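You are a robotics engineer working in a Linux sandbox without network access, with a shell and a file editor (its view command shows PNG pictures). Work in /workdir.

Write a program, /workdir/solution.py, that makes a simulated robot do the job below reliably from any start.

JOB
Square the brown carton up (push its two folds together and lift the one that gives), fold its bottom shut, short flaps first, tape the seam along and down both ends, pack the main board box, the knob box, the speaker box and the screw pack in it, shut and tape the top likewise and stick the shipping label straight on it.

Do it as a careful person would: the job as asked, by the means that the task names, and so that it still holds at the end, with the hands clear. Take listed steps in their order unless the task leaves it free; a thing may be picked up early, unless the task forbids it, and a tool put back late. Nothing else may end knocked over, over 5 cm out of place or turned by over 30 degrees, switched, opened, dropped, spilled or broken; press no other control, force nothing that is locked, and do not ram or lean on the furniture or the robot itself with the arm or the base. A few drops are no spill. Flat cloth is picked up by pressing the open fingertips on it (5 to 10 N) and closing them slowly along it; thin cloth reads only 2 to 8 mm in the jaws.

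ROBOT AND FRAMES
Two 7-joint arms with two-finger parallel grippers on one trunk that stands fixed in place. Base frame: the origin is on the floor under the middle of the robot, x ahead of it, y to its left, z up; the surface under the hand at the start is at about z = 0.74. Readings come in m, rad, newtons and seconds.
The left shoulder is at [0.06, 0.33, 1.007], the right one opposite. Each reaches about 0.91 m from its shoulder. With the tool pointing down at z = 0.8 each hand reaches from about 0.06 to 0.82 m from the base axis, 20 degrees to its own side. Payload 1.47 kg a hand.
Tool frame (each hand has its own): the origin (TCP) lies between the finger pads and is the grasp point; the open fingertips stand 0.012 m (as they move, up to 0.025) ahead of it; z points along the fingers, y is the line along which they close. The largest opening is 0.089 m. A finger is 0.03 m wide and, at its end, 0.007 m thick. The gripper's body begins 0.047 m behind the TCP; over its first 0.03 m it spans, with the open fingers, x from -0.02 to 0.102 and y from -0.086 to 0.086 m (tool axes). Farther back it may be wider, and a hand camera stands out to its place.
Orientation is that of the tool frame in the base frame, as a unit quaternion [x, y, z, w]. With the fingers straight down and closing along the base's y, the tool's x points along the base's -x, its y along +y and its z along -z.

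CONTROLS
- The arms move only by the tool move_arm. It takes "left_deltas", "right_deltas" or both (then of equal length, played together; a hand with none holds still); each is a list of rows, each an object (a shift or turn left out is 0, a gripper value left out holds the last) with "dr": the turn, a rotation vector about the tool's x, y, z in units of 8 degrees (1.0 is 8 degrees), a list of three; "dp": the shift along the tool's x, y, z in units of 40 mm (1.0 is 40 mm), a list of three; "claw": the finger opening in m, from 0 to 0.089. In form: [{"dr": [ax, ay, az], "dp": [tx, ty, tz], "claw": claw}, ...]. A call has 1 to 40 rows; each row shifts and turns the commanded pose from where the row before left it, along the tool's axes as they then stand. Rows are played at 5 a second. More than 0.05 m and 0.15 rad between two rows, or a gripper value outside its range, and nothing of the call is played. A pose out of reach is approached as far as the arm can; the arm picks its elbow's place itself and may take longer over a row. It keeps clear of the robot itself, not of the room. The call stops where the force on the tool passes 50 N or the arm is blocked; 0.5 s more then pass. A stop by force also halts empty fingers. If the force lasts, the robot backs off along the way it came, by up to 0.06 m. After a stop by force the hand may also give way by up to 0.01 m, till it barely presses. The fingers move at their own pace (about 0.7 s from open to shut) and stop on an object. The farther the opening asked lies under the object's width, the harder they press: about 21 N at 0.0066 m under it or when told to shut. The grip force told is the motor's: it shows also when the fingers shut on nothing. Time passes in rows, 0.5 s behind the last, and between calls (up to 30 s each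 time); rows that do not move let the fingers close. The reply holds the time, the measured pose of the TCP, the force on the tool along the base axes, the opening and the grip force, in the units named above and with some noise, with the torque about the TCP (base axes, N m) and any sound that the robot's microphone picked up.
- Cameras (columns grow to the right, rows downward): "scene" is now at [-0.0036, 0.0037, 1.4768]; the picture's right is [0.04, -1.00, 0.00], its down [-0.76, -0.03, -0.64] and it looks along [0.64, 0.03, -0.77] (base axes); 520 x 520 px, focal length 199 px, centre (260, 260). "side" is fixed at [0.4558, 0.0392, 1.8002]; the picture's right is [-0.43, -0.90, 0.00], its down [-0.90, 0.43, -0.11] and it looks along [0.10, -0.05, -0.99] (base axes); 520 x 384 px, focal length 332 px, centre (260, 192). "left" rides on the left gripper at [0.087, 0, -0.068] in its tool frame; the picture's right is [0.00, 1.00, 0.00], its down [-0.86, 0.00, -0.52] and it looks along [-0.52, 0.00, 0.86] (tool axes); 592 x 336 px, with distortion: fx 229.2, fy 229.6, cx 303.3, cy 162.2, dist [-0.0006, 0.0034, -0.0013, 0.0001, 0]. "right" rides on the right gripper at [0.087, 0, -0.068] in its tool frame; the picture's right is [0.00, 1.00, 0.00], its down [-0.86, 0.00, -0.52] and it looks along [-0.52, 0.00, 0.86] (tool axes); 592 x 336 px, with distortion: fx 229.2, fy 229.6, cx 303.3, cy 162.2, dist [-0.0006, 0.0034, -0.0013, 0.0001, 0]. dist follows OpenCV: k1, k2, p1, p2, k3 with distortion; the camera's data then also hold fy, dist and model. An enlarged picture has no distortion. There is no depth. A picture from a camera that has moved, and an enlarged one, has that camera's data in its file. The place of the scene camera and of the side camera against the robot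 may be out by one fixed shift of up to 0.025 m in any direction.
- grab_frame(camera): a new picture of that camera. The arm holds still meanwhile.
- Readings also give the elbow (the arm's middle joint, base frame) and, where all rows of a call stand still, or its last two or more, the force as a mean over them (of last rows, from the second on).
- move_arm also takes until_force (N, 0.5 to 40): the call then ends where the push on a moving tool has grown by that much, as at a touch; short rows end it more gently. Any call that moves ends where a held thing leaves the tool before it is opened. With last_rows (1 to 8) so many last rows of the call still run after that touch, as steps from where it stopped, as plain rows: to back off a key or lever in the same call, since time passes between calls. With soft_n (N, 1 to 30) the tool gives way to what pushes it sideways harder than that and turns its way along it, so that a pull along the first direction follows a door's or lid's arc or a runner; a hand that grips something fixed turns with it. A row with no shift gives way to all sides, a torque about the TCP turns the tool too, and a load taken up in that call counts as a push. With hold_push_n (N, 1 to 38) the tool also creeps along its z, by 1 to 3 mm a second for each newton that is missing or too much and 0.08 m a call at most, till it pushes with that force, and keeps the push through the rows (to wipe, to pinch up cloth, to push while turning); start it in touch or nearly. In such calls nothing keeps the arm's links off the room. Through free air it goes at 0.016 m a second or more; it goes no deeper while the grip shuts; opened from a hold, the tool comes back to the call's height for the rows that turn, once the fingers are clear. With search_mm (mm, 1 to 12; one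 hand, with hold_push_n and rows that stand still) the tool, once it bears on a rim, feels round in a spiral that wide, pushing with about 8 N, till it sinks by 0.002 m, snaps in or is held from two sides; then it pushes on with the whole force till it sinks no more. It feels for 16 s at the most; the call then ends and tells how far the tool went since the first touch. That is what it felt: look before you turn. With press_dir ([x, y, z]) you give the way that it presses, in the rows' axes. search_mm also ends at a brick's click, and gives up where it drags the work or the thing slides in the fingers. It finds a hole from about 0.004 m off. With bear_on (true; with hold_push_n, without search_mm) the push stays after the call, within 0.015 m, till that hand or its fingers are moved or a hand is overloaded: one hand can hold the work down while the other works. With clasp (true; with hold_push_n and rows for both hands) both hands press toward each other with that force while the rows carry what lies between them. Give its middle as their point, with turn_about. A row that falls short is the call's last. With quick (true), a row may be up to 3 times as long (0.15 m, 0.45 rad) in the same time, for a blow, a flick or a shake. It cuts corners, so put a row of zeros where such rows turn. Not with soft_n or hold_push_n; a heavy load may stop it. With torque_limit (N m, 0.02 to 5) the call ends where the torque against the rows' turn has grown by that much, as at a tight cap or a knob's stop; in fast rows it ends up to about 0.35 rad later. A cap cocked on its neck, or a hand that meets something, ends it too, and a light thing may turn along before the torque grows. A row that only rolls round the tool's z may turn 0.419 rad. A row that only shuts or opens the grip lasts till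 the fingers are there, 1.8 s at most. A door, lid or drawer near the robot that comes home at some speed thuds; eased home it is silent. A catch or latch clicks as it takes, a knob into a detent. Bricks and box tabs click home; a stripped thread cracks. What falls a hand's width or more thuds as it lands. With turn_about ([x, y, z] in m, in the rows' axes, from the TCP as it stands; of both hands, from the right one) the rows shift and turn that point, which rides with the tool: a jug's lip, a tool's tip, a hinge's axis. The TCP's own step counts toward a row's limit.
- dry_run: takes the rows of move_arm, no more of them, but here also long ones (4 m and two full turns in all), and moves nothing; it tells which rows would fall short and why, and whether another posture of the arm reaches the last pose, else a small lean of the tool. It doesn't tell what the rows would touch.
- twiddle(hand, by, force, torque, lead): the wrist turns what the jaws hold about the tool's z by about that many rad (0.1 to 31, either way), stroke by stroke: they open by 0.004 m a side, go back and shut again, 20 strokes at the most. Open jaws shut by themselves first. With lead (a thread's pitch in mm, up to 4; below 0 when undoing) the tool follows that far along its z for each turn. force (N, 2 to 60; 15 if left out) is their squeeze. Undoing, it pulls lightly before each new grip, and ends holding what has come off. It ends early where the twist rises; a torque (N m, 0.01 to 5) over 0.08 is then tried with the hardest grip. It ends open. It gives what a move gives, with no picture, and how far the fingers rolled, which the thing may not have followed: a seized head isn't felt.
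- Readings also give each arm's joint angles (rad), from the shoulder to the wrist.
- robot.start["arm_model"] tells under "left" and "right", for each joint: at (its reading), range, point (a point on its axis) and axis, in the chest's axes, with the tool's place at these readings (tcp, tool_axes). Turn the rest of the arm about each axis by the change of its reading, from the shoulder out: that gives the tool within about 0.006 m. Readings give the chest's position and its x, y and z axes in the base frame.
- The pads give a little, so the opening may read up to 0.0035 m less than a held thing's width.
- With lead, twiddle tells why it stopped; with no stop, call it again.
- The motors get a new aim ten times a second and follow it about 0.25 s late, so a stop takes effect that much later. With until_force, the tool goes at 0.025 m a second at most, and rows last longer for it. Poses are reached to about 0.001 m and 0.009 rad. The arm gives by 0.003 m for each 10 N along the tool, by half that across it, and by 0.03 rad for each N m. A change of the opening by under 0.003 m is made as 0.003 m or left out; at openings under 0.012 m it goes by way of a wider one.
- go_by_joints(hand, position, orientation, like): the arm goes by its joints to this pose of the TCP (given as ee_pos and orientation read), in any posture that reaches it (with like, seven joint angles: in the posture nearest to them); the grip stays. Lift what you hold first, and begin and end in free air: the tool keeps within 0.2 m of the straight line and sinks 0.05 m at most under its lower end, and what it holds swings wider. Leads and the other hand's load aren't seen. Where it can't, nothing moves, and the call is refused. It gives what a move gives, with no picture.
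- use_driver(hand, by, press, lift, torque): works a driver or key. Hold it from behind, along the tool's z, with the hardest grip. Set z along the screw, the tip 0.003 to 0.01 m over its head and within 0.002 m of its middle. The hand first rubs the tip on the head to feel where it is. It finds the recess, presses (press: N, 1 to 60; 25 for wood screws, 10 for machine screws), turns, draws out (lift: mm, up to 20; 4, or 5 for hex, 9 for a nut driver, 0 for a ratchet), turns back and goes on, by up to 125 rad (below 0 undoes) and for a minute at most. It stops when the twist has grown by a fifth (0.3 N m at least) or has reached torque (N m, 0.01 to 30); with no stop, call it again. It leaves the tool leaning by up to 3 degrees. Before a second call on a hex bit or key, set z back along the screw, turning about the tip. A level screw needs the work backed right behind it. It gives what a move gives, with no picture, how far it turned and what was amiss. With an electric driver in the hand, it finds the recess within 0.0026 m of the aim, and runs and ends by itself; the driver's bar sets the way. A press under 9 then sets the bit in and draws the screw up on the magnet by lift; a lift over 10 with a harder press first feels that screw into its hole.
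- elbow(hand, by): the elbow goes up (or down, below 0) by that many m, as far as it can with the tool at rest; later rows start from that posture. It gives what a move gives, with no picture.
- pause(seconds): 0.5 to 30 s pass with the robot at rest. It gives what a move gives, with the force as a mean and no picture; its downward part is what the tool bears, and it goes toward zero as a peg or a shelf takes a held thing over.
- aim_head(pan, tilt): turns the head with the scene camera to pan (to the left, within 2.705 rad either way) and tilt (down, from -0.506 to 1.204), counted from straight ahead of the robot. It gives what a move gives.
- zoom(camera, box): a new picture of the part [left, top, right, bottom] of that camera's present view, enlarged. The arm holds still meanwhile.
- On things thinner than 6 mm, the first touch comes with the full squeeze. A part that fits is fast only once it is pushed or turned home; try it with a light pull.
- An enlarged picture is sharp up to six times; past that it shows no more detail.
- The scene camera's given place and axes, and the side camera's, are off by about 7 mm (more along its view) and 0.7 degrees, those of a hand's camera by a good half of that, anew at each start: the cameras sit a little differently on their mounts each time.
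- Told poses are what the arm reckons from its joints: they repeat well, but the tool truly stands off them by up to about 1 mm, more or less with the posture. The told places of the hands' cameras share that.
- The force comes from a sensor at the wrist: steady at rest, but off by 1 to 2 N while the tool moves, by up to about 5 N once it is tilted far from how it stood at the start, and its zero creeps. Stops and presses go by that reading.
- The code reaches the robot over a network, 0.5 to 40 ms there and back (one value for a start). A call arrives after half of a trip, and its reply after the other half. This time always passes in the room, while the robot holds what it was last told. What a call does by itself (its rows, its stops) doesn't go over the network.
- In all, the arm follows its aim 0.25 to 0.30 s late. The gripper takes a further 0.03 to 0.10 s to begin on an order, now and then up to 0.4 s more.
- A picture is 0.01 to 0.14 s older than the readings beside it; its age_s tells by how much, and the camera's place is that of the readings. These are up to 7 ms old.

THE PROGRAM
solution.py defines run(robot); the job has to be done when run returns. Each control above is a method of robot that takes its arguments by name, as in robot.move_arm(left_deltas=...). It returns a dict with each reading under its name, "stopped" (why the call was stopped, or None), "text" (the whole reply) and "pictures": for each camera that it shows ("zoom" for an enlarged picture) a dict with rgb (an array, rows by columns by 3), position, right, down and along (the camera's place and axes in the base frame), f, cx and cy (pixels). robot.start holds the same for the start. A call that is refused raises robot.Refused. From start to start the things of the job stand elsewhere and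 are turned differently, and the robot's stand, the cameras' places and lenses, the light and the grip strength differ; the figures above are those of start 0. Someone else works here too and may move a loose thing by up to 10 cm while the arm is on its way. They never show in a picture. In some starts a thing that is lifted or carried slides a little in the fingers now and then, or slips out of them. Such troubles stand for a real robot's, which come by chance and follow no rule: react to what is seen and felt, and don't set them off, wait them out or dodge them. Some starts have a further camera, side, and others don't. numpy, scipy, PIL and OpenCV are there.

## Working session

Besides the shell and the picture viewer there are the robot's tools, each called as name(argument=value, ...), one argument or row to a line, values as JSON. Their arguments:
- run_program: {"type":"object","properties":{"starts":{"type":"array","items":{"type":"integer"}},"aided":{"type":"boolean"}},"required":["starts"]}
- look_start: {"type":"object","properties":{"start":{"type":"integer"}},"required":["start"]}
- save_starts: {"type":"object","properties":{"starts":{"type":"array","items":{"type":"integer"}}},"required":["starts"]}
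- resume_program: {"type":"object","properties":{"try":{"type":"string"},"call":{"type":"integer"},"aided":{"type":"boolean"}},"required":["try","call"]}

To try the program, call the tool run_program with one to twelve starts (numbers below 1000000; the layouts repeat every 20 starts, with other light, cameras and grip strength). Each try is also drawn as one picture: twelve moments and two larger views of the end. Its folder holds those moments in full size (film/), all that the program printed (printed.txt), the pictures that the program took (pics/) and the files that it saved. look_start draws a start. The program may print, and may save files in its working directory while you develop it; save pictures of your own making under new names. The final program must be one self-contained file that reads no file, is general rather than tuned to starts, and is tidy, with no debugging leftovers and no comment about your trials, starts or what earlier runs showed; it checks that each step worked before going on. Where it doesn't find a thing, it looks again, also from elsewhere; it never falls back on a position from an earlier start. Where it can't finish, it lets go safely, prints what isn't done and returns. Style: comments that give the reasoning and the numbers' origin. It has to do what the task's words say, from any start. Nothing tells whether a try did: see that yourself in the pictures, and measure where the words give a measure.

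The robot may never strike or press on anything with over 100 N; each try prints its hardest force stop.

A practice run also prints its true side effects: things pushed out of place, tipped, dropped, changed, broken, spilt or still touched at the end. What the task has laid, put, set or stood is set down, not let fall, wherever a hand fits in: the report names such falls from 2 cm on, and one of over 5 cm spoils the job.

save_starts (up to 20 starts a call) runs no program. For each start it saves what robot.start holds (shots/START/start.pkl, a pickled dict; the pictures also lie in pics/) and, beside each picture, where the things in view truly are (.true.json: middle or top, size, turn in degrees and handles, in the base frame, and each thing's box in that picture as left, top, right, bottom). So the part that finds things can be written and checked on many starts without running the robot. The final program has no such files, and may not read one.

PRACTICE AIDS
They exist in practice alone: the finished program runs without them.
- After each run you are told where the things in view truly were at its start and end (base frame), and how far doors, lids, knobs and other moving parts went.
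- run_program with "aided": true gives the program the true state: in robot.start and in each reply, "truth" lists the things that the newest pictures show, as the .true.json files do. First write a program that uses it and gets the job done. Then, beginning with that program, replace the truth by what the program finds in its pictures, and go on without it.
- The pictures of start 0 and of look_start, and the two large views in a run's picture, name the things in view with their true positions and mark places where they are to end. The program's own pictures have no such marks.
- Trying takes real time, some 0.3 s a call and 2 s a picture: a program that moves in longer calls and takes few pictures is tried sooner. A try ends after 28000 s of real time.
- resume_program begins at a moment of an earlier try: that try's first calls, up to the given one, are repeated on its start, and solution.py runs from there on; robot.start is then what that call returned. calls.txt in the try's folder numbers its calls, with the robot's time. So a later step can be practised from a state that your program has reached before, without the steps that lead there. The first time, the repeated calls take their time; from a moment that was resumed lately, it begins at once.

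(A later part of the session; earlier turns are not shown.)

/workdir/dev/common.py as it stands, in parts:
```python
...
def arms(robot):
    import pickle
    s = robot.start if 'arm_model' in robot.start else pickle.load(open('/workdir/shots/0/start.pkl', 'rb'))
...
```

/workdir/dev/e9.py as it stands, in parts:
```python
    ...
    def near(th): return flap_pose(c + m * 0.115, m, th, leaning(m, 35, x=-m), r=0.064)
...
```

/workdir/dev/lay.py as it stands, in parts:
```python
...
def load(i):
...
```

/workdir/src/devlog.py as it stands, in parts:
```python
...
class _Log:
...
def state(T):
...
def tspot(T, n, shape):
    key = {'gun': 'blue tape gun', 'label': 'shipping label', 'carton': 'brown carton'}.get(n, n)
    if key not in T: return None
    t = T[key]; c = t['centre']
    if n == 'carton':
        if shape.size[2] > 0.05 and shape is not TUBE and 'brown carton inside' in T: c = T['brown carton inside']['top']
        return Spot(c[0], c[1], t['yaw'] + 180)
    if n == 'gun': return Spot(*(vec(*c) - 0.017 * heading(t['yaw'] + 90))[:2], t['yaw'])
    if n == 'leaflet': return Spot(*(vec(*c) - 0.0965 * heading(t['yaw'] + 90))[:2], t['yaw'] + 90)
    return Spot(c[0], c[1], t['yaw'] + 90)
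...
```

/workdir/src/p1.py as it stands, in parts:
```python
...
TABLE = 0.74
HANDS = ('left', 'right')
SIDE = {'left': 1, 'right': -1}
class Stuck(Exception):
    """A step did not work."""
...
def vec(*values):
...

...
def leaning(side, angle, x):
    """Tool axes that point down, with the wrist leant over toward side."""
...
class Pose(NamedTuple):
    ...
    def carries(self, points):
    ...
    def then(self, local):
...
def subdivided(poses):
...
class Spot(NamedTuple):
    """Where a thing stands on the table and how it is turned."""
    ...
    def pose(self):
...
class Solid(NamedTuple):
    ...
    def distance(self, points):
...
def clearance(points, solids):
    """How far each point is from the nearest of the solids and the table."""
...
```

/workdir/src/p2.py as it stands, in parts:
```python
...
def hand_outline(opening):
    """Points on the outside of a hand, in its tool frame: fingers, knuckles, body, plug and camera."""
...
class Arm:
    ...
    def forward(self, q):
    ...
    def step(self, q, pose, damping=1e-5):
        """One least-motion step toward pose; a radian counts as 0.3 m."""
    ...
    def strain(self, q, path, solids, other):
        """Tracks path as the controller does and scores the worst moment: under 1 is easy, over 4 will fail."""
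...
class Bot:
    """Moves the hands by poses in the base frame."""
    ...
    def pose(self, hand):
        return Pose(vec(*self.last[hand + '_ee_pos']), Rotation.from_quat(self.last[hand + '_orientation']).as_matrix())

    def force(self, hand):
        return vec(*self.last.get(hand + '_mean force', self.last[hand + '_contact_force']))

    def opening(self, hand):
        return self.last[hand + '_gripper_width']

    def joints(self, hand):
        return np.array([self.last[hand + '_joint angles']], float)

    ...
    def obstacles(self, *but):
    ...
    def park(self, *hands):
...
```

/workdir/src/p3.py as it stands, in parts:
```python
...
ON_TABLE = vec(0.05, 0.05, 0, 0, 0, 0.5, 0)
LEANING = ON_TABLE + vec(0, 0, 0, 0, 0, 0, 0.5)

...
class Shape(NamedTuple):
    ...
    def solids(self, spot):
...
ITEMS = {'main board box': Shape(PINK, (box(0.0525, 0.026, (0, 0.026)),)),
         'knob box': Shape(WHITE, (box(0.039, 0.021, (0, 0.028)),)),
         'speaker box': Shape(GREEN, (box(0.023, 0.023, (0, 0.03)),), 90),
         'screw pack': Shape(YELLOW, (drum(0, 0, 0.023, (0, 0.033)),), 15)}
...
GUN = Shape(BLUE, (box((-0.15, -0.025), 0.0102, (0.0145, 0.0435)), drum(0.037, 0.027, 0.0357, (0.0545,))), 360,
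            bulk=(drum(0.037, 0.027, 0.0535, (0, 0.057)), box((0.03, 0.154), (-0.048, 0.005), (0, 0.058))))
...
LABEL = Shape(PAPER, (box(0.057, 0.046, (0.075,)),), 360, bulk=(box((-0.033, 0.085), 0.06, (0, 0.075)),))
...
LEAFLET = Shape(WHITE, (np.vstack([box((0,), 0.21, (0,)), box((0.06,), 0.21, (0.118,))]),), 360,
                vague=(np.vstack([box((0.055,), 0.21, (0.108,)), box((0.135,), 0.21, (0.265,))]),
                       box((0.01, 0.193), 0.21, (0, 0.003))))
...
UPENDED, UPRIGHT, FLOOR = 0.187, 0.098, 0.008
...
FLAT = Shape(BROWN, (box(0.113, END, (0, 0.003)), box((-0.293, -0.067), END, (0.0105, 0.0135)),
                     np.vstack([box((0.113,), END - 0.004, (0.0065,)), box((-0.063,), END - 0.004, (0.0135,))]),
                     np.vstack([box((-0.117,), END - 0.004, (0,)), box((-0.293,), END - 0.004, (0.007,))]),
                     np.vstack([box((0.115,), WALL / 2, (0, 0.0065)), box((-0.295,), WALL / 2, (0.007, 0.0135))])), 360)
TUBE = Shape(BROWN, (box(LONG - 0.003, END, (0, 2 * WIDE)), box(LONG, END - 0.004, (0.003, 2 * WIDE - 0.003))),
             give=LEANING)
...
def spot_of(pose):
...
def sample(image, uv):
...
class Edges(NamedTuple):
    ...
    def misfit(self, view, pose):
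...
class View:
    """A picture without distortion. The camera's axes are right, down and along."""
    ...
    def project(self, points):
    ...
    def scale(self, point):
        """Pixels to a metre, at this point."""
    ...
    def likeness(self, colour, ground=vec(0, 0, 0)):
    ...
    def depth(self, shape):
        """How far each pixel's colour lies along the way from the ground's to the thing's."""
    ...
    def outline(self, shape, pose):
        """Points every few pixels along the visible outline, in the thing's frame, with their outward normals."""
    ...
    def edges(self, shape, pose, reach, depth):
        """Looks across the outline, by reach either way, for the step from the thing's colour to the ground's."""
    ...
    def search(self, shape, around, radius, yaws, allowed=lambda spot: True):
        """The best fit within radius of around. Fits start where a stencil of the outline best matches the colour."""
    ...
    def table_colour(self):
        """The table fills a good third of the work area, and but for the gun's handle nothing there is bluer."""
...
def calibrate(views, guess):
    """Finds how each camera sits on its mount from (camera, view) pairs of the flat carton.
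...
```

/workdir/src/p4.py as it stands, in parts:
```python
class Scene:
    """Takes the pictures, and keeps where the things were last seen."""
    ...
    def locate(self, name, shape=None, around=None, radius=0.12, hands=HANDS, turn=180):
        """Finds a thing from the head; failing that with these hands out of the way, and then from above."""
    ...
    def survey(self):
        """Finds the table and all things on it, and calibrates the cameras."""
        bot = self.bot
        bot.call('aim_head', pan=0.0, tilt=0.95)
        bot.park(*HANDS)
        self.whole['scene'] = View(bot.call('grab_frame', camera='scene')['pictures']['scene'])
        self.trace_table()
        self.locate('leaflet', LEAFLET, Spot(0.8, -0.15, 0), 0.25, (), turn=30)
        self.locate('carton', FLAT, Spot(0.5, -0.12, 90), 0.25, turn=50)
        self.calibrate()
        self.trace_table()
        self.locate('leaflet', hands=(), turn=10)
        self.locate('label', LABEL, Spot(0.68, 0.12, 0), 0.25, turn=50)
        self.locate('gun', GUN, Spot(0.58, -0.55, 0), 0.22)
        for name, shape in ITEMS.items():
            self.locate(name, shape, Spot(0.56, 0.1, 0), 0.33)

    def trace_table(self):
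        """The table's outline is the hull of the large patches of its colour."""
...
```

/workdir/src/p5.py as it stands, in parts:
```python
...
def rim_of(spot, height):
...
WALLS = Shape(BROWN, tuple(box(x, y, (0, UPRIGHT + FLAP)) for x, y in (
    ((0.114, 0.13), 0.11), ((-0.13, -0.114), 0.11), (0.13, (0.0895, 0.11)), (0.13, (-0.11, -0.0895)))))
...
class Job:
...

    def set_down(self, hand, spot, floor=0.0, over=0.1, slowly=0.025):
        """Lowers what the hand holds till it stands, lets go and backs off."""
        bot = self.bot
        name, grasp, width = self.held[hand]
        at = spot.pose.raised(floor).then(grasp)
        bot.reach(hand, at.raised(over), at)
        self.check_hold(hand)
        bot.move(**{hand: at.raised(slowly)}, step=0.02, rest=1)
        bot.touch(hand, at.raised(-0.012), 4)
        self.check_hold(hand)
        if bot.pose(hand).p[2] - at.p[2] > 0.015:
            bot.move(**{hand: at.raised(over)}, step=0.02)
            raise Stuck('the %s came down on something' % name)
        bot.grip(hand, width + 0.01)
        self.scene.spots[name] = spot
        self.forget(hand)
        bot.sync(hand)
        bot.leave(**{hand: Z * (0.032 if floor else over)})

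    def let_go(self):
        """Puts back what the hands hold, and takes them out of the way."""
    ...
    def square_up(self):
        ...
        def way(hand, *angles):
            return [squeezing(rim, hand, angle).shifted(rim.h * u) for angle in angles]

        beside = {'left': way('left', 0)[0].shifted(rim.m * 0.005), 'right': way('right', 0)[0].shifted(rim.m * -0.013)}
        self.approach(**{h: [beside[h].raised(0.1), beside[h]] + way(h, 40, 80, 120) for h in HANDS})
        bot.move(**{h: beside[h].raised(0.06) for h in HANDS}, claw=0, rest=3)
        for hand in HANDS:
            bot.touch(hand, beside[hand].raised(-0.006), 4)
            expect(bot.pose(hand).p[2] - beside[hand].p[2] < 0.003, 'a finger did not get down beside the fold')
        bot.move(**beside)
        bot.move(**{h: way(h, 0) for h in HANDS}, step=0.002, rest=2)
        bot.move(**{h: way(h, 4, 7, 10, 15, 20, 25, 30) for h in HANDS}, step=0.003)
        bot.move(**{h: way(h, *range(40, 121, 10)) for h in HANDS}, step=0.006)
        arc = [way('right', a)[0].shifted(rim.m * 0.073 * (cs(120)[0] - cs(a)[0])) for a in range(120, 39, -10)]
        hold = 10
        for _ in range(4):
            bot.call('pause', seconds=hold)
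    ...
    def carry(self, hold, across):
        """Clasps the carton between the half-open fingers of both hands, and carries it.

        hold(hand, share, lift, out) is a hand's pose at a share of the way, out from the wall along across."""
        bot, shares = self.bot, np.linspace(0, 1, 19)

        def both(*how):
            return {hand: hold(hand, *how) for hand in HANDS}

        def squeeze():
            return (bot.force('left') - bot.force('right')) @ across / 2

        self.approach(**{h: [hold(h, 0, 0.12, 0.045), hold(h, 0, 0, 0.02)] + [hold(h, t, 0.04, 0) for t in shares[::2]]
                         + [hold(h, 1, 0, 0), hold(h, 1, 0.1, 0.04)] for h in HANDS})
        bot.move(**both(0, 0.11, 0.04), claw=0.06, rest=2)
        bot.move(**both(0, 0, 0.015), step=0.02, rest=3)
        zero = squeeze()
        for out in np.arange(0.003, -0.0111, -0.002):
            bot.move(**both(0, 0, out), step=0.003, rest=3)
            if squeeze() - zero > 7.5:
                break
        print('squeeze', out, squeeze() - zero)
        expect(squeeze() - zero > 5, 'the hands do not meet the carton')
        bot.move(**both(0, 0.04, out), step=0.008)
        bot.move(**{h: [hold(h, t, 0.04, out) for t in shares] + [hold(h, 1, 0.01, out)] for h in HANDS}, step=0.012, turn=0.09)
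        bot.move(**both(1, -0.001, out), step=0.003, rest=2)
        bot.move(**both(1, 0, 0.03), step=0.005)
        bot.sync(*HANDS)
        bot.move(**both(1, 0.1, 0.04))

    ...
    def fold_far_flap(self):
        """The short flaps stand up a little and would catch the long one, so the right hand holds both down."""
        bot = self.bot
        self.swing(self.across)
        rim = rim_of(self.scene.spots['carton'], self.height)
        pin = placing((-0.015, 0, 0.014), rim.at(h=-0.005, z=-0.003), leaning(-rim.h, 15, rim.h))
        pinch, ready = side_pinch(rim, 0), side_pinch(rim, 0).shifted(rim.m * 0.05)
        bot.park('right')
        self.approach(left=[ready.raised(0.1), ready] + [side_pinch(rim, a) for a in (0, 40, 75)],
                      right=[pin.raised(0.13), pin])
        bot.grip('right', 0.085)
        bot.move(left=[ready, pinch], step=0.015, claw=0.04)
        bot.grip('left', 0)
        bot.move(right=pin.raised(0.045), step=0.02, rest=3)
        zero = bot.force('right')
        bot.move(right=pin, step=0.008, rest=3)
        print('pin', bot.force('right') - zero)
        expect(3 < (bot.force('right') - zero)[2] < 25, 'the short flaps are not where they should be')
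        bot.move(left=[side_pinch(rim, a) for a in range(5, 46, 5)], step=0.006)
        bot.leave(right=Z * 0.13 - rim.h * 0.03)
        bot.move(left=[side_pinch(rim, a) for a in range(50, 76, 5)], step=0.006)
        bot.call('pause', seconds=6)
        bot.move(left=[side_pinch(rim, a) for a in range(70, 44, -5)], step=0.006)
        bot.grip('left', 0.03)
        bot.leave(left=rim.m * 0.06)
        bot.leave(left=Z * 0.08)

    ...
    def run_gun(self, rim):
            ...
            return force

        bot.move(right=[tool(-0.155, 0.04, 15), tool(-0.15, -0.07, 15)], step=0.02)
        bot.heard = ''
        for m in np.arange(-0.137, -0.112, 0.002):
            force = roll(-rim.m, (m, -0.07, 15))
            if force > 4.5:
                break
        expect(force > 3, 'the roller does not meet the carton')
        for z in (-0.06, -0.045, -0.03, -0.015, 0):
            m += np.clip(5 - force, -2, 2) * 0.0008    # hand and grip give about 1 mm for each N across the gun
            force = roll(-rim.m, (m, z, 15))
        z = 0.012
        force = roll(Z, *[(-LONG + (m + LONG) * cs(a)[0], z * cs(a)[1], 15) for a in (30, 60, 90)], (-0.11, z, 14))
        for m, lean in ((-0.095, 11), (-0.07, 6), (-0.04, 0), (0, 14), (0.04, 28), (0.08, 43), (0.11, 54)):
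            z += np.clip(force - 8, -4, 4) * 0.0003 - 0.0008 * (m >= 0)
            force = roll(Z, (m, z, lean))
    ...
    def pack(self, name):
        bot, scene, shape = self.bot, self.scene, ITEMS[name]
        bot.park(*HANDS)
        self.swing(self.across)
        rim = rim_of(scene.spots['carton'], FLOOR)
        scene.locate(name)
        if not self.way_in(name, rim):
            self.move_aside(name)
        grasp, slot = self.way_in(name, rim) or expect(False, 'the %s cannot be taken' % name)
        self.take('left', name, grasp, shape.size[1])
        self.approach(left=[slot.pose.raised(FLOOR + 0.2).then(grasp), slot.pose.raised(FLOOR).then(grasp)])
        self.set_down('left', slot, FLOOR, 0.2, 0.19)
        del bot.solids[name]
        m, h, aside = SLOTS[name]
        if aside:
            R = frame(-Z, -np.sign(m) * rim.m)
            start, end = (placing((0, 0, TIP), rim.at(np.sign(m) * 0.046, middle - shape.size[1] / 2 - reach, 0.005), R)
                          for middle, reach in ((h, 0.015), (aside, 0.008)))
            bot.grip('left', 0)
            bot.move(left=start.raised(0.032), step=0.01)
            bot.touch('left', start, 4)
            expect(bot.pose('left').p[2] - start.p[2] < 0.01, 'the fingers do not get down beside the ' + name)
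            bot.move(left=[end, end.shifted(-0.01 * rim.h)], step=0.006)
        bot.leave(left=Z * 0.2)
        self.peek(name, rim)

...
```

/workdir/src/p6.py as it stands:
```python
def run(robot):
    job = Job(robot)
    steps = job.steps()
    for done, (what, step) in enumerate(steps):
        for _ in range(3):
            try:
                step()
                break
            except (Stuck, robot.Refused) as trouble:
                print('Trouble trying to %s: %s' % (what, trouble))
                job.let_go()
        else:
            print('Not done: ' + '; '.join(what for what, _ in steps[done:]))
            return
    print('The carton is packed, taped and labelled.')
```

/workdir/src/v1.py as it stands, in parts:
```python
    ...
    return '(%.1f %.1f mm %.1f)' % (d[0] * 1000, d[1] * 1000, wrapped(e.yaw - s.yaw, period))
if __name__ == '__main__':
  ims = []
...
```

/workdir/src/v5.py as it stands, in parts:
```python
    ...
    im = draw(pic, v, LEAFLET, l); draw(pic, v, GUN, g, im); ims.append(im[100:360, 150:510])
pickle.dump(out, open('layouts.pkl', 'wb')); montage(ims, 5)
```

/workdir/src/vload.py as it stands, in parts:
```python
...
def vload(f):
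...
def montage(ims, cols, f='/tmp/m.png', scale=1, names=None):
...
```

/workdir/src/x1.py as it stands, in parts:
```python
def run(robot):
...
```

```bash
cd /workdir/src; sed -i '/edge = 0.5 - self.scene.margin/d' p5.py
cat > mock.py <<'E'
# dry run of the job with a kinematic robot and a scene that always confirms the program's expectation
import sys, pickle, time, traceback, builtins
for f in 'p1 p2 p3 p4 p5 p6'.split(): exec(compile(open(f + '.py').read(), f + '.py', 'exec'))
np.set_printoptions(precision=3, suppress=True, linewidth=200)
L = pickle.load(open('layouts.pkl', 'rb'))
EDGE = [.43, .43, .38, .26, .42, .32, .38, .43, .32, .32, .32, .33, .32, .2, .43, .22, .31, .37, .37, .32]
VERBOSE = '-v' in sys.argv
out = builtins.print
def print(*a, **k):
    if a and str(a[0]).startswith(('Trouble', 'The ', 'Not done')): out('  ', *a)
def where():
    fr = [f for f in traceback.extract_stack() if f.filename == 'p5.py']
    return '/'.join('%s:%d' % (f.name, f.lineno) for f in fr if f.name != '<lambda>')
def expect(c, trouble):
    if not c and not any(w in trouble for w in ('felt', 'do not meet', 'does not meet', 'not where they', 'not cut', 'did not get down', 'missed')):
        raise Stuck(trouble + ' @' + where())
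class Fake:
    class Refused(Exception): pass
    def __init__(s, n):
        s.start = pickle.load(open('../shots/%d/start.pkl' % n, 'rb')); b = Bot(s); s.arms = b.arms
        s.q = {h: b.joints(h) for h in HANDS}; s.cmd = {h: s.fk(h) for h in HANDS}; s.w = {h: 0.089 for h in HANDS}; s.t = 0; s.calls = 0
        for h in HANDS:
            s.start[h + '_ee_pos'] = s.cmd[h].p; s.start[h + '_orientation'] = Rotation.from_matrix(s.cmd[h].R).as_quat()
        s.notes = {}; s.job = None; s.jumps = 0
    def fk(s, h):
        p, R, _, _ = s.arms[h].forward(s.q[h]); return Pose(p[0], R[0])
    def reply(s, text=''):
        s.calls += 1
        r = {'stopped': None, 'text': text, 'clock': s.t}
        for h in HANDS:
            p = s.fk(h)
            r.update({h + '_ee_pos': p.p, h + '_orientation': Rotation.from_matrix(p.R).as_quat(), h + '_contact_force': [0, 0, 0],
                      h + '_gripper_width': s.w[h], h + '_joint angles': s.q[h][0]})
        return r
    def note(s, kind, v):
        k = (kind, where().split(':')[0] if not VERBOSE else where())
        if k not in s.notes or v < s.notes[k][0]: s.notes[k] = (v, where())
    def watch(s):
        links = {h: s.arms[h].links(s.q[h])[0] for h in HANDS}
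        g = np.linalg.norm(links['left'][:, None] - links['right'], axis=2).min()
        if g < 0.135: s.note('arm-arm', g)
        b = s.job.bot
        for h in HANDS:
            a = s.arms[h]; m = np.minimum(s.q[h] - a.low, a.high - s.q[h]).min()
            if m < 0.08: s.note('limit ' + h, m)
            pts = s.fk(h).carries(hand_outline(s.w[h]))
            for name, sol in b.solids.items():
                if name == 'carton': continue
                d = min(x.distance(pts).min() for x in sol)
                if d < 0.004 and not any(w in where() for w in ('take', 'set_down')) and not (name == 'label' and 'stick' in where()): s.note('hand %s %s' % (h, name), d)
                if len(b.loads[h]):
                    d = min(x.distance(s.fk(h).carries(b.loads[h])).min() for x in sol)
                    if d < 0.004: s.note('load %s %s' % (h, name), d)
            d = clearance(links[h][:-1], b.obstacles()).min()
            if d < 0.06: s.note('links ' + h, d)
            if pts[:, 2].min() < TABLE - 0.001 and 'touch' not in [f.name for f in traceback.extract_stack()]: s.note('table ' + h, pts[:, 2].min() - TABLE)
        d = np.linalg.norm(s.fk('left').carries(b.outline('left'))[:, None] - s.fk('right').carries(b.outline('right')), axis=2).min()
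        if d < 0.02: s.note('hand-hand', d)
    def move_arm(s, until_force=None, hold_push_n=None, bear_on=None, press_dir=None, **D):
        D = {k[:-7]: v for k, v in D.items()}
        assert len({len(v) for v in D.values()}) == 1 and 1 <= len(next(iter(D.values()))) <= 40
        for i in range(len(next(iter(D.values())))):
            for h, rows in D.items():
                r = rows[i]; dp = np.array(r['dp']) * 0.04; dr = np.array(r['dr']) * math.radians(8)
                assert np.linalg.norm(dp) <= 0.05 and np.linalg.norm(dr) <= 0.15, (dp, dr)
                s.cmd[h] = s.cmd[h].then(Pose(dp, Rotation.from_rotvec(dr).as_matrix()))
                if 'claw' in r:
                    assert 0 <= r['claw'] <= 0.089
                    s.w[h] = r['claw']
                    fr = sys._getframe()
                    while fr and fr.f_code.co_name != 'take': fr = fr.f_back
                    if fr and r['claw'] == 0: s.w[h] = fr.f_locals['width']
                for _ in range(4):
                    s.q[h], e, _ = s.arms[h].step(s.q[h], s.cmd[h]); s.q[h] = np.clip(s.q[h], s.arms[h].low, s.arms[h].high)
                if e[0] > 0.004:
                    s.cmd[h] = s.fk(h); return s.reply(h + ' hand out of reach @' + where())
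            s.t += 0.2; s.watch()
        s.t += 0.5
        return s.reply('heard: snap')
    def go_by_joints(s, hand, position, orientation, like):
        q0 = s.q[hand]; s.jumps += 1
        if VERBOSE: out('    joints', hand, np.round(like, 1), where())
        for t in np.linspace(0, 1, 12): s.q[hand] = q0 + (np.array([like]) - q0) * t; s.watch()
        s.cmd[hand] = Pose(vec(*position), Rotation.from_quat(orientation).as_matrix())
        for _ in range(3): s.q[hand], e, _ = s.arms[hand].step(s.q[hand], s.cmd[hand])
        s.t += 4; return s.reply()
    def pause(s, seconds): s.t += seconds; return s.reply()
    def aim_head(s, **k): return s.reply()
def survey(self):
    n = self.bot.robot.n; l = L[n]; e = EDGE[n]; self.bot.park(*HANDS)
    self.table = np.float32([[e, -0.75], [e + 0.7, -0.75], [e + 0.7, 0.45], [e, 0.45]]).reshape(-1, 1, 2)
    self.note('carton', FLAT, Spot(*l['carton'])); self.note('gun', GUN, Spot(*l['gun'])); self.note('label', LABEL, Spot(*l['shipping label']))
    self.note('leaflet', LEAFLET, Spot(e + 0.465, -0.25, 0))
    for k in ITEMS: self.note(k, ITEMS[k], Spot(*l[k]))
    spot = self.spots['carton']
    for hand in HANDS:
        for lean, x, back, height in ((31, -1, 0.1, 0.24), (0, 1, 0.08, 0.27)):
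            self.bot.reach(hand, spot.pose.then(Pose(vec(-0.09 + SIDE[hand] * 0.05, back, height), leaning(Y, lean, x * Y))))
        self.bot.park(hand)
def look(self, name, shape, around, radius, camera='scene', turn=180):
    return self.note(name, shape, around).pose
Scene.survey = survey; Scene.look = look; Scene.stands = lambda s, n: True; Scene.view = lambda *a: None
_init = Job.__init__
def init(self, robot): _init(self, robot); robot.job = self
Job.__init__ = init
_plan = Bot.plan
_reach = Bot.reach
def reach(self, hand, *path):
    try: _reach(self, hand, *path)
    except Stuck as e: raise Stuck(str(e) + ' @' + where())
    other = HANDS[hand == 'left']
    st = self.arms[hand].strain(self.joints(hand), subdivided(list(path)), self.obstacles(), self.arms[other].links(self.joints(other))[0])[0]
    if st > 2.5: self.robot.note('strain ' + hand, -st)
Bot.reach = reach
_aside = Job.move_aside
def aside(self, name):
    a = self.scene.spots[name]; _aside(self, name); out('   aside', name, np.round(a, 2), '->', np.round(self.scene.spots[name], 2))
Job.move_aside = aside
for n in [int(a) for a in sys.argv[1:] if a[0] != '-']:
    t0 = time.time(); r = Fake(n); r.n = n; out('== layout', n)
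    try: run(r)
    except Exception: out(traceback.format_exc()[-900:])
    for (k, _), (v, w) in r.notes.items(): out('   %s %.3f %s' % (k, v, w))
    out('   sim %.0f s, %d calls, %d jumps, cpu %.0f' % (r.t, r.calls, r.jumps, time.time() - t0))
E
export OMP_NUM_THREADS=1; time python3 mock.py 10 -v 2>&1 | tail -70
```

```text
== layout 10
    joints right [-0.1 -0.5 -0.2  2.1 -0.1  1.5 -0.3] look_round:116
    joints left [ 0.4  0.3  0.9  1.8 -0.9  1.1  1.7] look_round:116
    joints left [ 0.2  0.6  1.1  1.4 -0.5  1.4 -1.8] look_round:116
    joints left [-0.1 -0.5 -0.2  2.1 -0.1  1.5 -0.3] look_round:116
    joints right [ 0.7 -0.5 -0.1  2.5  2.7 -0.7 -2.3] look_round:116
    joints right [ 0.8 -0.6 -0.4  2.4 -0.3  1.3 -2.7] look_round:116
    joints right [-0.1 -0.5 -0.2  2.1 -0.1  1.5 -0.3] look_round:116
    joints left [-0.1 -0.   0.7  2.3  0.   0.9  2.4] make_room:225/move_aside:251/take:134
   aside main board box [  0.42   0.09 107.  ] -> [0.44 0.12 0.  ]
    joints left [-1.2  0.8  1.9  2.1 -0.2  0.8  2.3] fold_short_flaps:409/approach:263
    joints left [ 0.3  0.7  1.   1.1 -0.6  1.6 -1.9] tape:476/approach:263
    joints left [-0.1 -0.5 -0.2  2.1 -0.1  1.5 -0.3] tape:487
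   aside main board box [0.44 0.12 0.  ] -> [0.44 0.12 0.  ]
   Trouble trying to pack the main board box: the main board box cannot be taken @pack:582
   aside main board box [0.44 0.12 0.  ] -> [0.44 0.12 0.  ]
   Trouble trying to pack the main board box: the main board box cannot be taken @pack:582
    joints left [-0.3 -0.   0.8  2.3  0.   0.9  0.5] pack:581/move_aside:251/take:134
   aside main board box [0.44 0.12 0.  ] -> [0.44 0.12 0.  ]
   Trouble trying to pack the main board box: the main board box cannot be taken @pack:582
   Not done: pack the main board box; pack the knob box; pack the speaker box; pack the screw pack; fold the short flaps of the top in; fold one long flap of the top in; turn the seam of the top toward the robot; fold the other long flap of the top in; tape the top; stick the label on; tidy up
   table left -0.005 make_room:225/move_aside:252/set_down:175
   table left -0.003 square_up:297
   table left -0.003 square_up:302
   strain right -2.630 tip_up:357/carry:327/approach:263
   links right 0.056 tip_up:357/carry:339
   links right 0.048 tip_up:357/carry:340
   links right 0.052 tip_up:357/carry:341
   strain left -2.904 fold_short_flaps:409/approach:263
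   strain right -2.808 fold_short_flaps:409/approach:263
   links left 0.053 fold_short_flaps:412
   links right 0.053 fold_short_flaps:412
   hand-hand 0.016 fold_last_flap:463
   hand-hand 0.018 fold_last_flap:467
   strain right -2.728 tape:484/run_gun:509
   hand-hand 0.018 tape:484/run_gun:538/roll:519
   table left -0.005 pack:581/move_aside:252/set_down:175
   sim 532 s, 241 calls, 12 jumps, cpu 113
real	1m54.527s
user	1m53.869s
sys	0m0.376s
```

```bash
cd /workdir/src; cat > x2.py <<'E'

# ---- dev tail: state is pickled before every step; RESUME = (run dir, step number)
import types, sys, io
_m = types.ModuleType('sol'); _m.__dict__.update(globals()); sys.modules['sol'] = _m
for _c in (Pose, Spot, Solid, Shape, Rim, Arm, Bot, View, Scene, Job, Edges): _c.__module__ = 'sol'
def _known(robot): return dict(robot=robot, FLAT=FLAT, TUBE=TUBE, GUN=GUN, LABEL=LABEL, LEAFLET=LEAFLET, **ITEMS)
def save_job(job, f):
    known = {id(v): k for k, v in _known(job.bot.robot).items()}
    for v in job.scene.whole.values(): v.colours = None
    job.bot.last = {k: v for k, v in job.bot.last.items() if k != 'pictures'}
    p = pickle.Pickler(open(f, 'wb')); p.persistent_id = lambda o: known.get(id(o)); p.dump((job, _Log.n, _Log.truth))
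def load_job(robot, f):
    u = pickle.Unpickler(open(f, 'rb')); u.persistent_load = lambda k: _known(robot)[k]
    old, _Log.n, _Log.truth = u.load()
    return old
def run(robot):
    _Log.keep = KEEP; first = 0
    if RESUME:
        first = RESUME[1]; job = load_job(robot, '/workdir/runs/%s/job%02d.pkl' % RESUME)
        exec(PATCH)
    else:
        job = Job(robot)
    steps = job.steps()
    try:
        for done, (what, step) in list(enumerate(steps))[first:LAST]:
            save_job(job, 'job%02d.pkl' % done)
            print('#%d %s: call %d t=%.0f cpu=%.0f' % (done, what, _Log.n, job.bot.last['clock'], time.process_time()))
            for _ in range(TRIES):
                try:
                    step(); break
                except (Stuck, robot.Refused) as trouble:
                    fr = [f for f in traceback.extract_tb(sys.exc_info()[2])]
                    print('TROUBLE call', _Log.n, trouble, '/'.join(f.name for f in fr))
                    if TRIES > 1: job.let_go()
            else:
                print('GAVE UP'); break
        else:
            save_job(job, 'job%02d.pkl' % (done + 1))
    except Exception:
        print(traceback.format_exc())
    print('END call %d t=%.0f cpu=%.0f' % (_Log.n, job.bot.last['clock'], time.process_time()), state(_Log.truth))
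E
cat > dv.sh <<'E'
#!/bin/bash
# dv.sh LAST TRIES [rundir step [patch]]  -> dev build
cd /workdir/src
if [ -n "$3" ]; then R="('$3', $4)"; grep "^#$4 " ../runs/$3/log.txt; else R=None; fi
echo "KEEP = True; LAST = $1; TRIES = $2; RESUME = $R; PATCH = '''$5'''" > /tmp/cfg.py
cat p1.py p2.py p3.py p4.py p5.py devlog.py /tmp/cfg.py x2.py > ../solution.py
python3 -c "import ast;ast.parse(open('/workdir/solution.py').read())"
E
chmod +x dv.sh; ./dv.sh 10 2
```

```text
(no output)
```

run_program(
  starts=[10],
  aided=true,
)

```text
start 10: the program ran to its end; ended at 74 s after 53 calls; force stops 0; side effects: none; picture: runs/032_start10/film.png
truly, at the start (base frame, m): brown carton middle [0.445, -0.116, 0.742], turned -88.0 degrees; main board box middle [0.423, 0.09, 0.753], turned 17.0 degrees; brown carton inside top [0.403, -0.117, 0.833], turned -88.0 degrees; knob box middle [0.45, 0.229, 0.754], turned 26.0 degrees; speaker box middle [0.584, 0.296, 0.755], turned 97.0 degrees; screw pack middle [0.566, 0.136, 0.756], turned -119.0 degrees; shipping label middle [0.676, 0.129, 0.815], turned -84.0 degrees; brown carton left wall middle [0.444, -0.091, 0.749], turned to 2.0 degrees (shut 90.0, open 0.0); brown carton left bottom flap middle [0.354, -0.094, 0.749], turned to 0.0 degrees (shut 90.0, open 0.0); brown carton front bottom flap middle [0.351, -0.119, 0.742], turned to 0.0 degrees (shut 90.0, open 0.0); brown carton left top flap middle [0.534, -0.087, 0.749], turned to 0.0 degrees (shut 90.0, open 0.0); brown carton front top flap middle [0.539, -0.112, 0.742], turned to 0.0 degrees (shut 90.0, open 0.0); brown carton back wall middle [0.452, -0.295, 0.752], turned to 178.0 degrees (shut 90.0, open 0.0); brown carton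 back bottom flap middle [0.358, -0.299, 0.752], turned to 0.0 degrees (shut 90.0, open 0.0); brown carton back top flap middle [0.546, -0.292, 0.752], turned to 0.0 degrees (shut 90.0, open 0.0); label feeder middle [0.702, 0.131, 0.777], turned -84.0 degrees
truly, at the end (base frame, m): brown carton middle [0.445, -0.116, 0.742], turned -88.0 degrees; main board box middle [0.423, 0.09, 0.753], turned 17.0 degrees; brown carton inside top [0.403, -0.117, 0.833], turned -88.0 degrees; knob box middle [0.45, 0.229, 0.754], turned 26.0 degrees; speaker box middle [0.584, 0.296, 0.755], turned 97.0 degrees; screw pack middle [0.566, 0.136, 0.756], turned -119.0 degrees; shipping label middle [0.676, 0.129, 0.815], turned -84.0 degrees; brown carton right bottom flap middle [0.363, -0.324, 0.745], turned to -0.0 degrees (shut 90.0, open 0.0); brown carton back bottom flap middle [0.358, -0.299, 0.752], turned to 0.0 degrees (shut 90.0, open 0.0); brown carton right wall middle [0.453, -0.321, 0.745], turned to 2.0 degrees (shut 90.0, open 0.0); brown carton back wall middle [0.452, -0.295, 0.752], turned to 178.0 degrees (shut 90.0, open 0.0); blue tape gun middle [0.581, -0.57, 0.769], turned -13.0 degrees; brown carton back top flap middle [0.546, -0.292, 0.752], turned to 0.0 degrees (shut 90.0, open 0.0)
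truly, parts that move: brown carton left wall turns from 90 (shut) to 0 (open) degrees: 2 at the start, 2 to 2 on the way, 2 at the end; brown carton left bottom flap turns from 90 (shut) to 0 (open) degrees: 0 at the start, 0 to 0 on the way, 0 at the end; brown carton front bottom flap turns from 90 (shut) to 0 (open) degrees: 0 at the start, 0 to 0 on the way, 0 at the end; brown carton left top flap turns from 90 (shut) to 0 (open) degrees: 0 at the start, 0 to 0 on the way, 0 at the end; brown carton front top flap turns from 90 (shut) to 0 (open) degrees: 0 at the start, 0 to 0 on the way, 0 at the end; brown carton back wall turns from 90 (shut) to 0 (open) degrees: 178 at the start, 178 to 178 on the way, 178 at the end; brown carton back bottom flap turns from 90 (shut) to 0 (open) degrees: 0 at the start, 0 to 0 on the way, 0 at the end; brown carton back top flap turns from 90 (shut) to 0 (open) degrees: 0 at the start, 0 to 0 on the way, 0 at the end
```

```bash
cd /workdir; cut -c1-260 runs/032_start10/log.txt
```

```text
#0 find the things: call 0 t=0 cpu=1
   joints 2 left [-0.1 -0.5 -0.2  2.1 -0.1  1.5 -0.3] t=5
   joints 3 right [-0.1 -0.5 -0.2  2.1 -0.1  1.5 -0.3] t=8
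  look 6 leaflet scene [ 0.793 -0.19   8.531] 0.71  
  look 7 carton scene NONE 0.57  ([0.445, -0.116, 0.742], -88.0, 0) bbf=0.0 btf=0.0 bw=178.0
  look 8 carton scene NONE 0.59  ([0.445, -0.116, 0.742], -88.0, 0) bbf=0.0 btf=0.0 bw=178.0
  look 11 carton right [ 0.442 -0.119 92.867] 0.83 err -2.8 -2.9 0.9 ([0.445, -0.116, 0.742], -88.0, 0) bbf=0.0 btf=0.0 bw=178.0 fbf=0.0 ftf=0.0 lbf=0.0 ltf=0.0 lw=2.0
  look 13 carton scene NONE 0.57  ([0.445, -0.116, 0.742], -88.0, 0) bbf=0.0 btf=0.0 bw=178.0
  look 14 carton scene NONE 0.59  ([0.445, -0.116, 0.742], -88.0, 0) bbf=0.0 btf=0.0 bw=178.0
  look 17 carton right [ 0.443 -0.119 92.785] 0.94 err -2.5 -2.6 0.8 ([0.445, -0.116, 0.742], -88.0, 0) bbf=0.0 btf=0.0 bw=178.0 fbf=0.0 ftf=0.0 lbf=0.0 ltf=0.0 lw=2.0
   joints 19 left [ 0.4  0.3  0.9  1.8 -0.9  1.2  1.7] t=32
   joints 25 left [-0.1 -0.5 -0.2  2.1 -0.1  1.5 -0.3] t=42
   joints 26 right [ 0.7 -0.6 -0.1  2.5  2.7 -0.7 -2.4] t=46
   joints 29 right [ 0.9 -0.6 -0.5  2.4 -0.3  1.3 -2.7] t=52
   joints 32 right [-0.1 -0.5 -0.2  2.1 -0.1  1.5 -0.3] t=56
  NOT STANDING 33 carton
TROUBLE call 33 the carton has been moved run/look_round/survey/calibrate/expect
  look 45 leaflet scene NONE 0.59  
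TROUBLE call 45 the leaflet is not to be seen run/look_round/survey/locate/expect
GAVE UP
END call 53 t=74 cpu=15 ([0.445, -0.116, 0.742], -88.0, 0) bbf=0.0 btf=0.0 bw=178.0
```

```bash
cd /workdir/src; cat > v7.py <<'E'
exec(open('v1.py').read().split("if __name__")[0])
d0 = vload('../runs/032_start10/v005.pkl'); tint = View(d0['pic']).table_colour(); print(tint)
ims = []
for n, shp, g in ((7, FLAT, Spot(.445, -.116, 92)), (33, FLAT, Spot(.445, -.116, 92)), (45, LEAFLET, Spot(.793, -.19, 8.5))):
    d = vload('../runs/032_start10/v%03d.pkl' % n); v = View(d['pic']); v.colours -= tint
    p, sh = v.search(shp, g, 0.05, [g.yaw]); print(n, spot_of(p), sh)
    e = v.edges(shp, p, 0.003, v.depth(shp)); m = e.misfit(v, p); near = abs(m) < max(0.0025 * v.scale(p.p), 1.5)
    ins = sample(v.likeness(shp.colour), (e.seen - 2 * e.normals)[None])[0]
    print(near.mean(), e.sharp.mean(), (ins > .35).mean(), v.scale(p.p))
    im = d['pic']['rgb'].copy()
    for (u, w), a, b, c in zip(v.project(p.carries(e.local)), near, e.sharp, ins > .35):
        cv2.circle(im, (int(u), int(w)), 1, (0, 255, 0) if a and b and c else (255, 0, 0) if not b else (255, 255, 0) if not a else (255, 0, 255), -1)
    ims.append(im)
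montage(ims, 3)
E
python3 v7.py
```

```text
[-0.0706  0.0385  0.7614]
7 Spot(x=np.float64(0.46685987372141213), y=np.float64(-0.11713210513108953), yaw=91.9203406713761) 0.5743243243243243
0.6216216216216216 0.8378378378378378 1.0 407.59124100057863
33 Spot(x=np.float64(0.46561400428118377), y=np.float64(-0.1166675095768987), yaw=92.38924257437057) 0.5676567656765676
0.8712871287128713 0.5775577557755776 1.0 921.2071402453984
45 Spot(x=np.float64(0.800740512976032), y=np.float64(-0.2337711880880773), yaw=8.719475763035371) 0.9607843137254902
0.9803921568627451 0.9607843137254902 1.0 416.7382751693242
```

View /tmp/m.png

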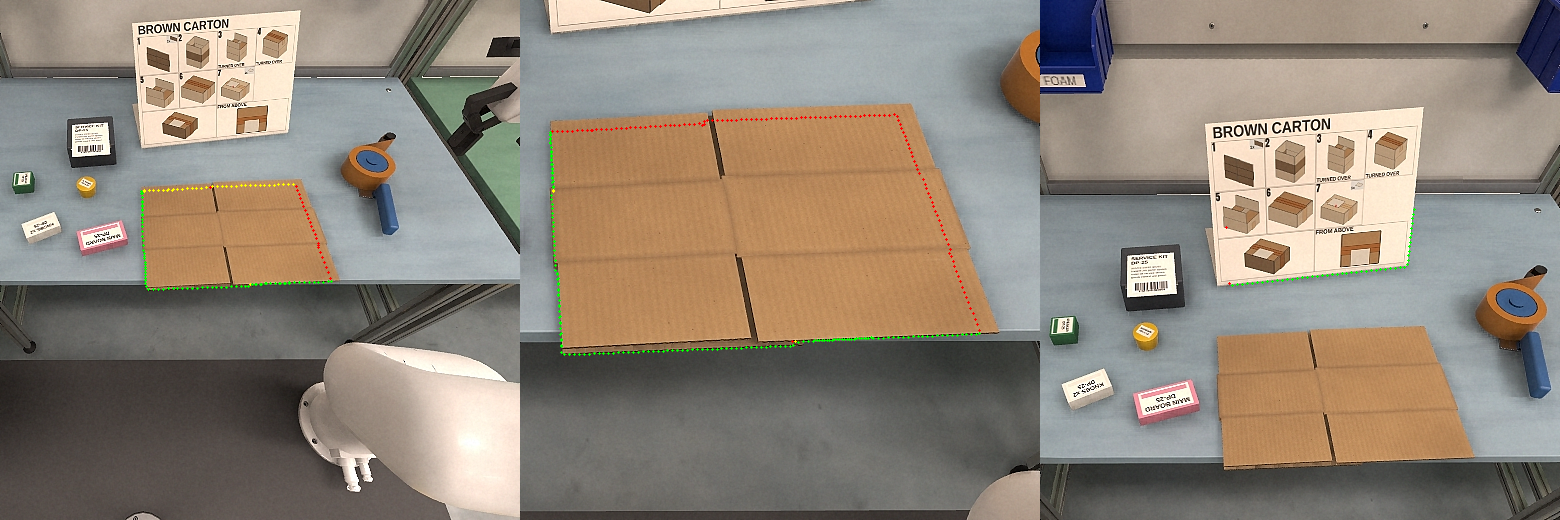

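```bash
cd /workdir/src; python3 - <<'E'
s=open('p4.py').read()
s=s.replace("""        self.trace_table()
        self.locate('leaflet', LEAFLET, Spot(0.8, -0.15, 0), 0.25, (), turn=30)
        self.locate('carton', FLAT, Spot(0.5, -0.12, 90), 0.25, turn=50)
        self.calibrate()
""","""        self.trace_table()
        # The head's height is known only to some 3 cm. How far off the table the carton seems to lie corrects it.
        pose = self.look('carton', FLAT._replace(give=FLOATING), Spot(0.5, -0.12, 90), 0.25, turn=50)
        if pose is not None:
            self.mounts['scene'][:3] -= (pose.p[2] - TABLE) * self.whole['scene'].told.R[2]
        self.locate('leaflet', LEAFLET, Spot(0.8, -0.15, 0), 0.25, (), turn=30)
        self.locate('carton', FLAT, Spot(0.5, -0.12, 90), 0.25, turn=50)
        self.calibrate()
""")
open('p4.py','w').write(s)
s=open('p3.py').read()
s=s.replace("LEANING = ON_TABLE + vec(0, 0, 0, 0, 0, 0, 0.5)","LEANING, FLOATING = ON_TABLE + vec(0, 0, 0, 0, 0, 0, 0.5), ON_TABLE + vec(0, 0, 0.05, 0, 0, 0, 0)")
open('p3.py','w').write(s)
s=open('p5.py').read()
s=s.replace("""        rim = rim_of(scene.spots['carton'], FLOOR)
        scene.locate(name)
""","""        rim = rim_of(scene.spots['carton'], FLOOR)
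        bot.solids['carton'] = WALLS.solids(scene.spots['carton'])
        scene.locate(name)
""")
open('p5.py','w').write(s)
E
./dv.sh 10 2; (OMP_NUM_THREADS=1 python3 mock.py 10 0 > /tmp/mock_a.txt 2>&1 &)
```

```text
(no output)
```

run_program(
  starts=[10],
  aided=true,
)

```text
start 10: the program ran to its end; ended at 539 s after 257 calls; force stops 0; side effects: none; picture: runs/033_start10/film.png
truly, at the start (base frame, m): brown carton middle [0.445, -0.116, 0.742], turned -88.0 degrees; main board box middle [0.423, 0.09, 0.753], turned 17.0 degrees; brown carton inside top [0.403, -0.117, 0.833], turned -88.0 degrees; knob box middle [0.45, 0.229, 0.754], turned 26.0 degrees; speaker box middle [0.584, 0.296, 0.755], turned 97.0 degrees; screw pack middle [0.566, 0.136, 0.756], turned -119.0 degrees; shipping label middle [0.676, 0.129, 0.815], turned -84.0 degrees; brown carton left wall middle [0.444, -0.091, 0.749], turned to 2.0 degrees (shut 90.0, open 0.0); brown carton left bottom flap middle [0.354, -0.094, 0.749], turned to 0.0 degrees (shut 90.0, open 0.0); brown carton front bottom flap middle [0.351, -0.119, 0.742], turned to 0.0 degrees (shut 90.0, open 0.0); brown carton left top flap middle [0.534, -0.087, 0.749], turned to 0.0 degrees (shut 90.0, open 0.0); brown carton front top flap middle [0.539, -0.112, 0.742], turned to 0.0 degrees (shut 90.0, open 0.0); brown carton back wall middle [0.452, -0.295, 0.752], turned to 178.0 degrees (shut 90.0, open 0.0); brown carton back bottom flap middle [0.358, -0.299, 0.752], turned to 0.0 degrees (shut 90.0, open 0.0); brown carton back top flap middle [0.546, -0.292, 0.752], turned to 0.0 degrees (shut 90.0, open 0.0); label feeder middle [0.702, 0.131, 0.777], turned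 -84.0 degrees
truly, at the end (base frame, m): brown carton middle [0.504, -0.247, 0.79], turned 179.0 degrees; main board box middle [0.494, 0.08, 0.753], turned 9.0 degrees; brown carton inside top [0.505, -0.156, 0.748], turned 179.0 degrees; knob box middle [0.45, 0.229, 0.754], turned 26.0 degrees; speaker box middle [0.584, 0.296, 0.755], turned 97.0 degrees; screw pack middle [0.566, 0.136, 0.756], turned -119.0 degrees; shipping label middle [0.676, 0.129, 0.815], turned -84.0 degrees; brown carton back top flap middle [0.501, -0.064, 0.884], turned to -0.0 degrees (shut 90.0, open 0.0); brown carton front top flap middle [0.504, -0.246, 0.884], turned to 1.4 degrees (shut 90.0, open 0.0); brown carton back wall middle [0.501, -0.064, 0.79], turned to 92.1 degrees (shut 90.0, open 0.0); brown carton left top flap middle [0.619, -0.158, 0.88], turned to 0.0 degrees (shut 90.0, open 0.0); brown carton right top flap middle [0.385, -0.154, 0.88], turned to -0.0 degrees (shut 90.0, open 0.0); brown carton back bottom flap middle [0.5, -0.109, 0.742], turned to 90.0 degrees (shut 90.0, open 0.0); brown carton front bottom flap middle [0.505, -0.202, 0.742], turned to 90.0 degrees (shut 90.0, open 0.0); brown carton left wall middle [0.619, -0.158, 0.79], turned to 87.9 degrees (shut 90.0, open 0.0); brown carton right wall middle [0.385, -0.153, 0.79], turned to 87.9 degrees (shut 90.0, open 0.0)
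truly, parts that move: brown carton left wall turns from 90 (shut) to 0 (open) degrees: 2 at the start, 2 to 135 on the way, 87.9 at the end; brown carton left bottom flap turns from 90 (shut) to 0 (open) degrees: 0 at the start, 0 to 111.2 on the way, 89.7 at the end; brown carton front bottom flap turns from 90 (shut) to 0 (open) degrees: 0 at the start, -0.2 to 90.3 on the way, 90 at the end; brown carton left top flap turns from 90 (shut) to 0 (open) degrees: 0 at the start, 0 to 0 on the way, 0 at the end; brown carton front top flap turns from 90 (shut) to 0 (open) degrees: 0 at the start, 0 to 3.7 on the way, 1.4 at the end; brown carton back wall turns from 90 (shut) to 0 (open) degrees: 178 at the start, 45 to 178 on the way, 92.1 at the end; brown carton back bottom flap turns from 90 (shut) to 0 (open) degrees: 0 at the start, -0.3 to 90.3 on the way, 90 at the end; brown carton back top flap turns from 90 (shut) to 0 (open) degrees: 0 at the start, -2 to 1 on the way, -0 at the end
```

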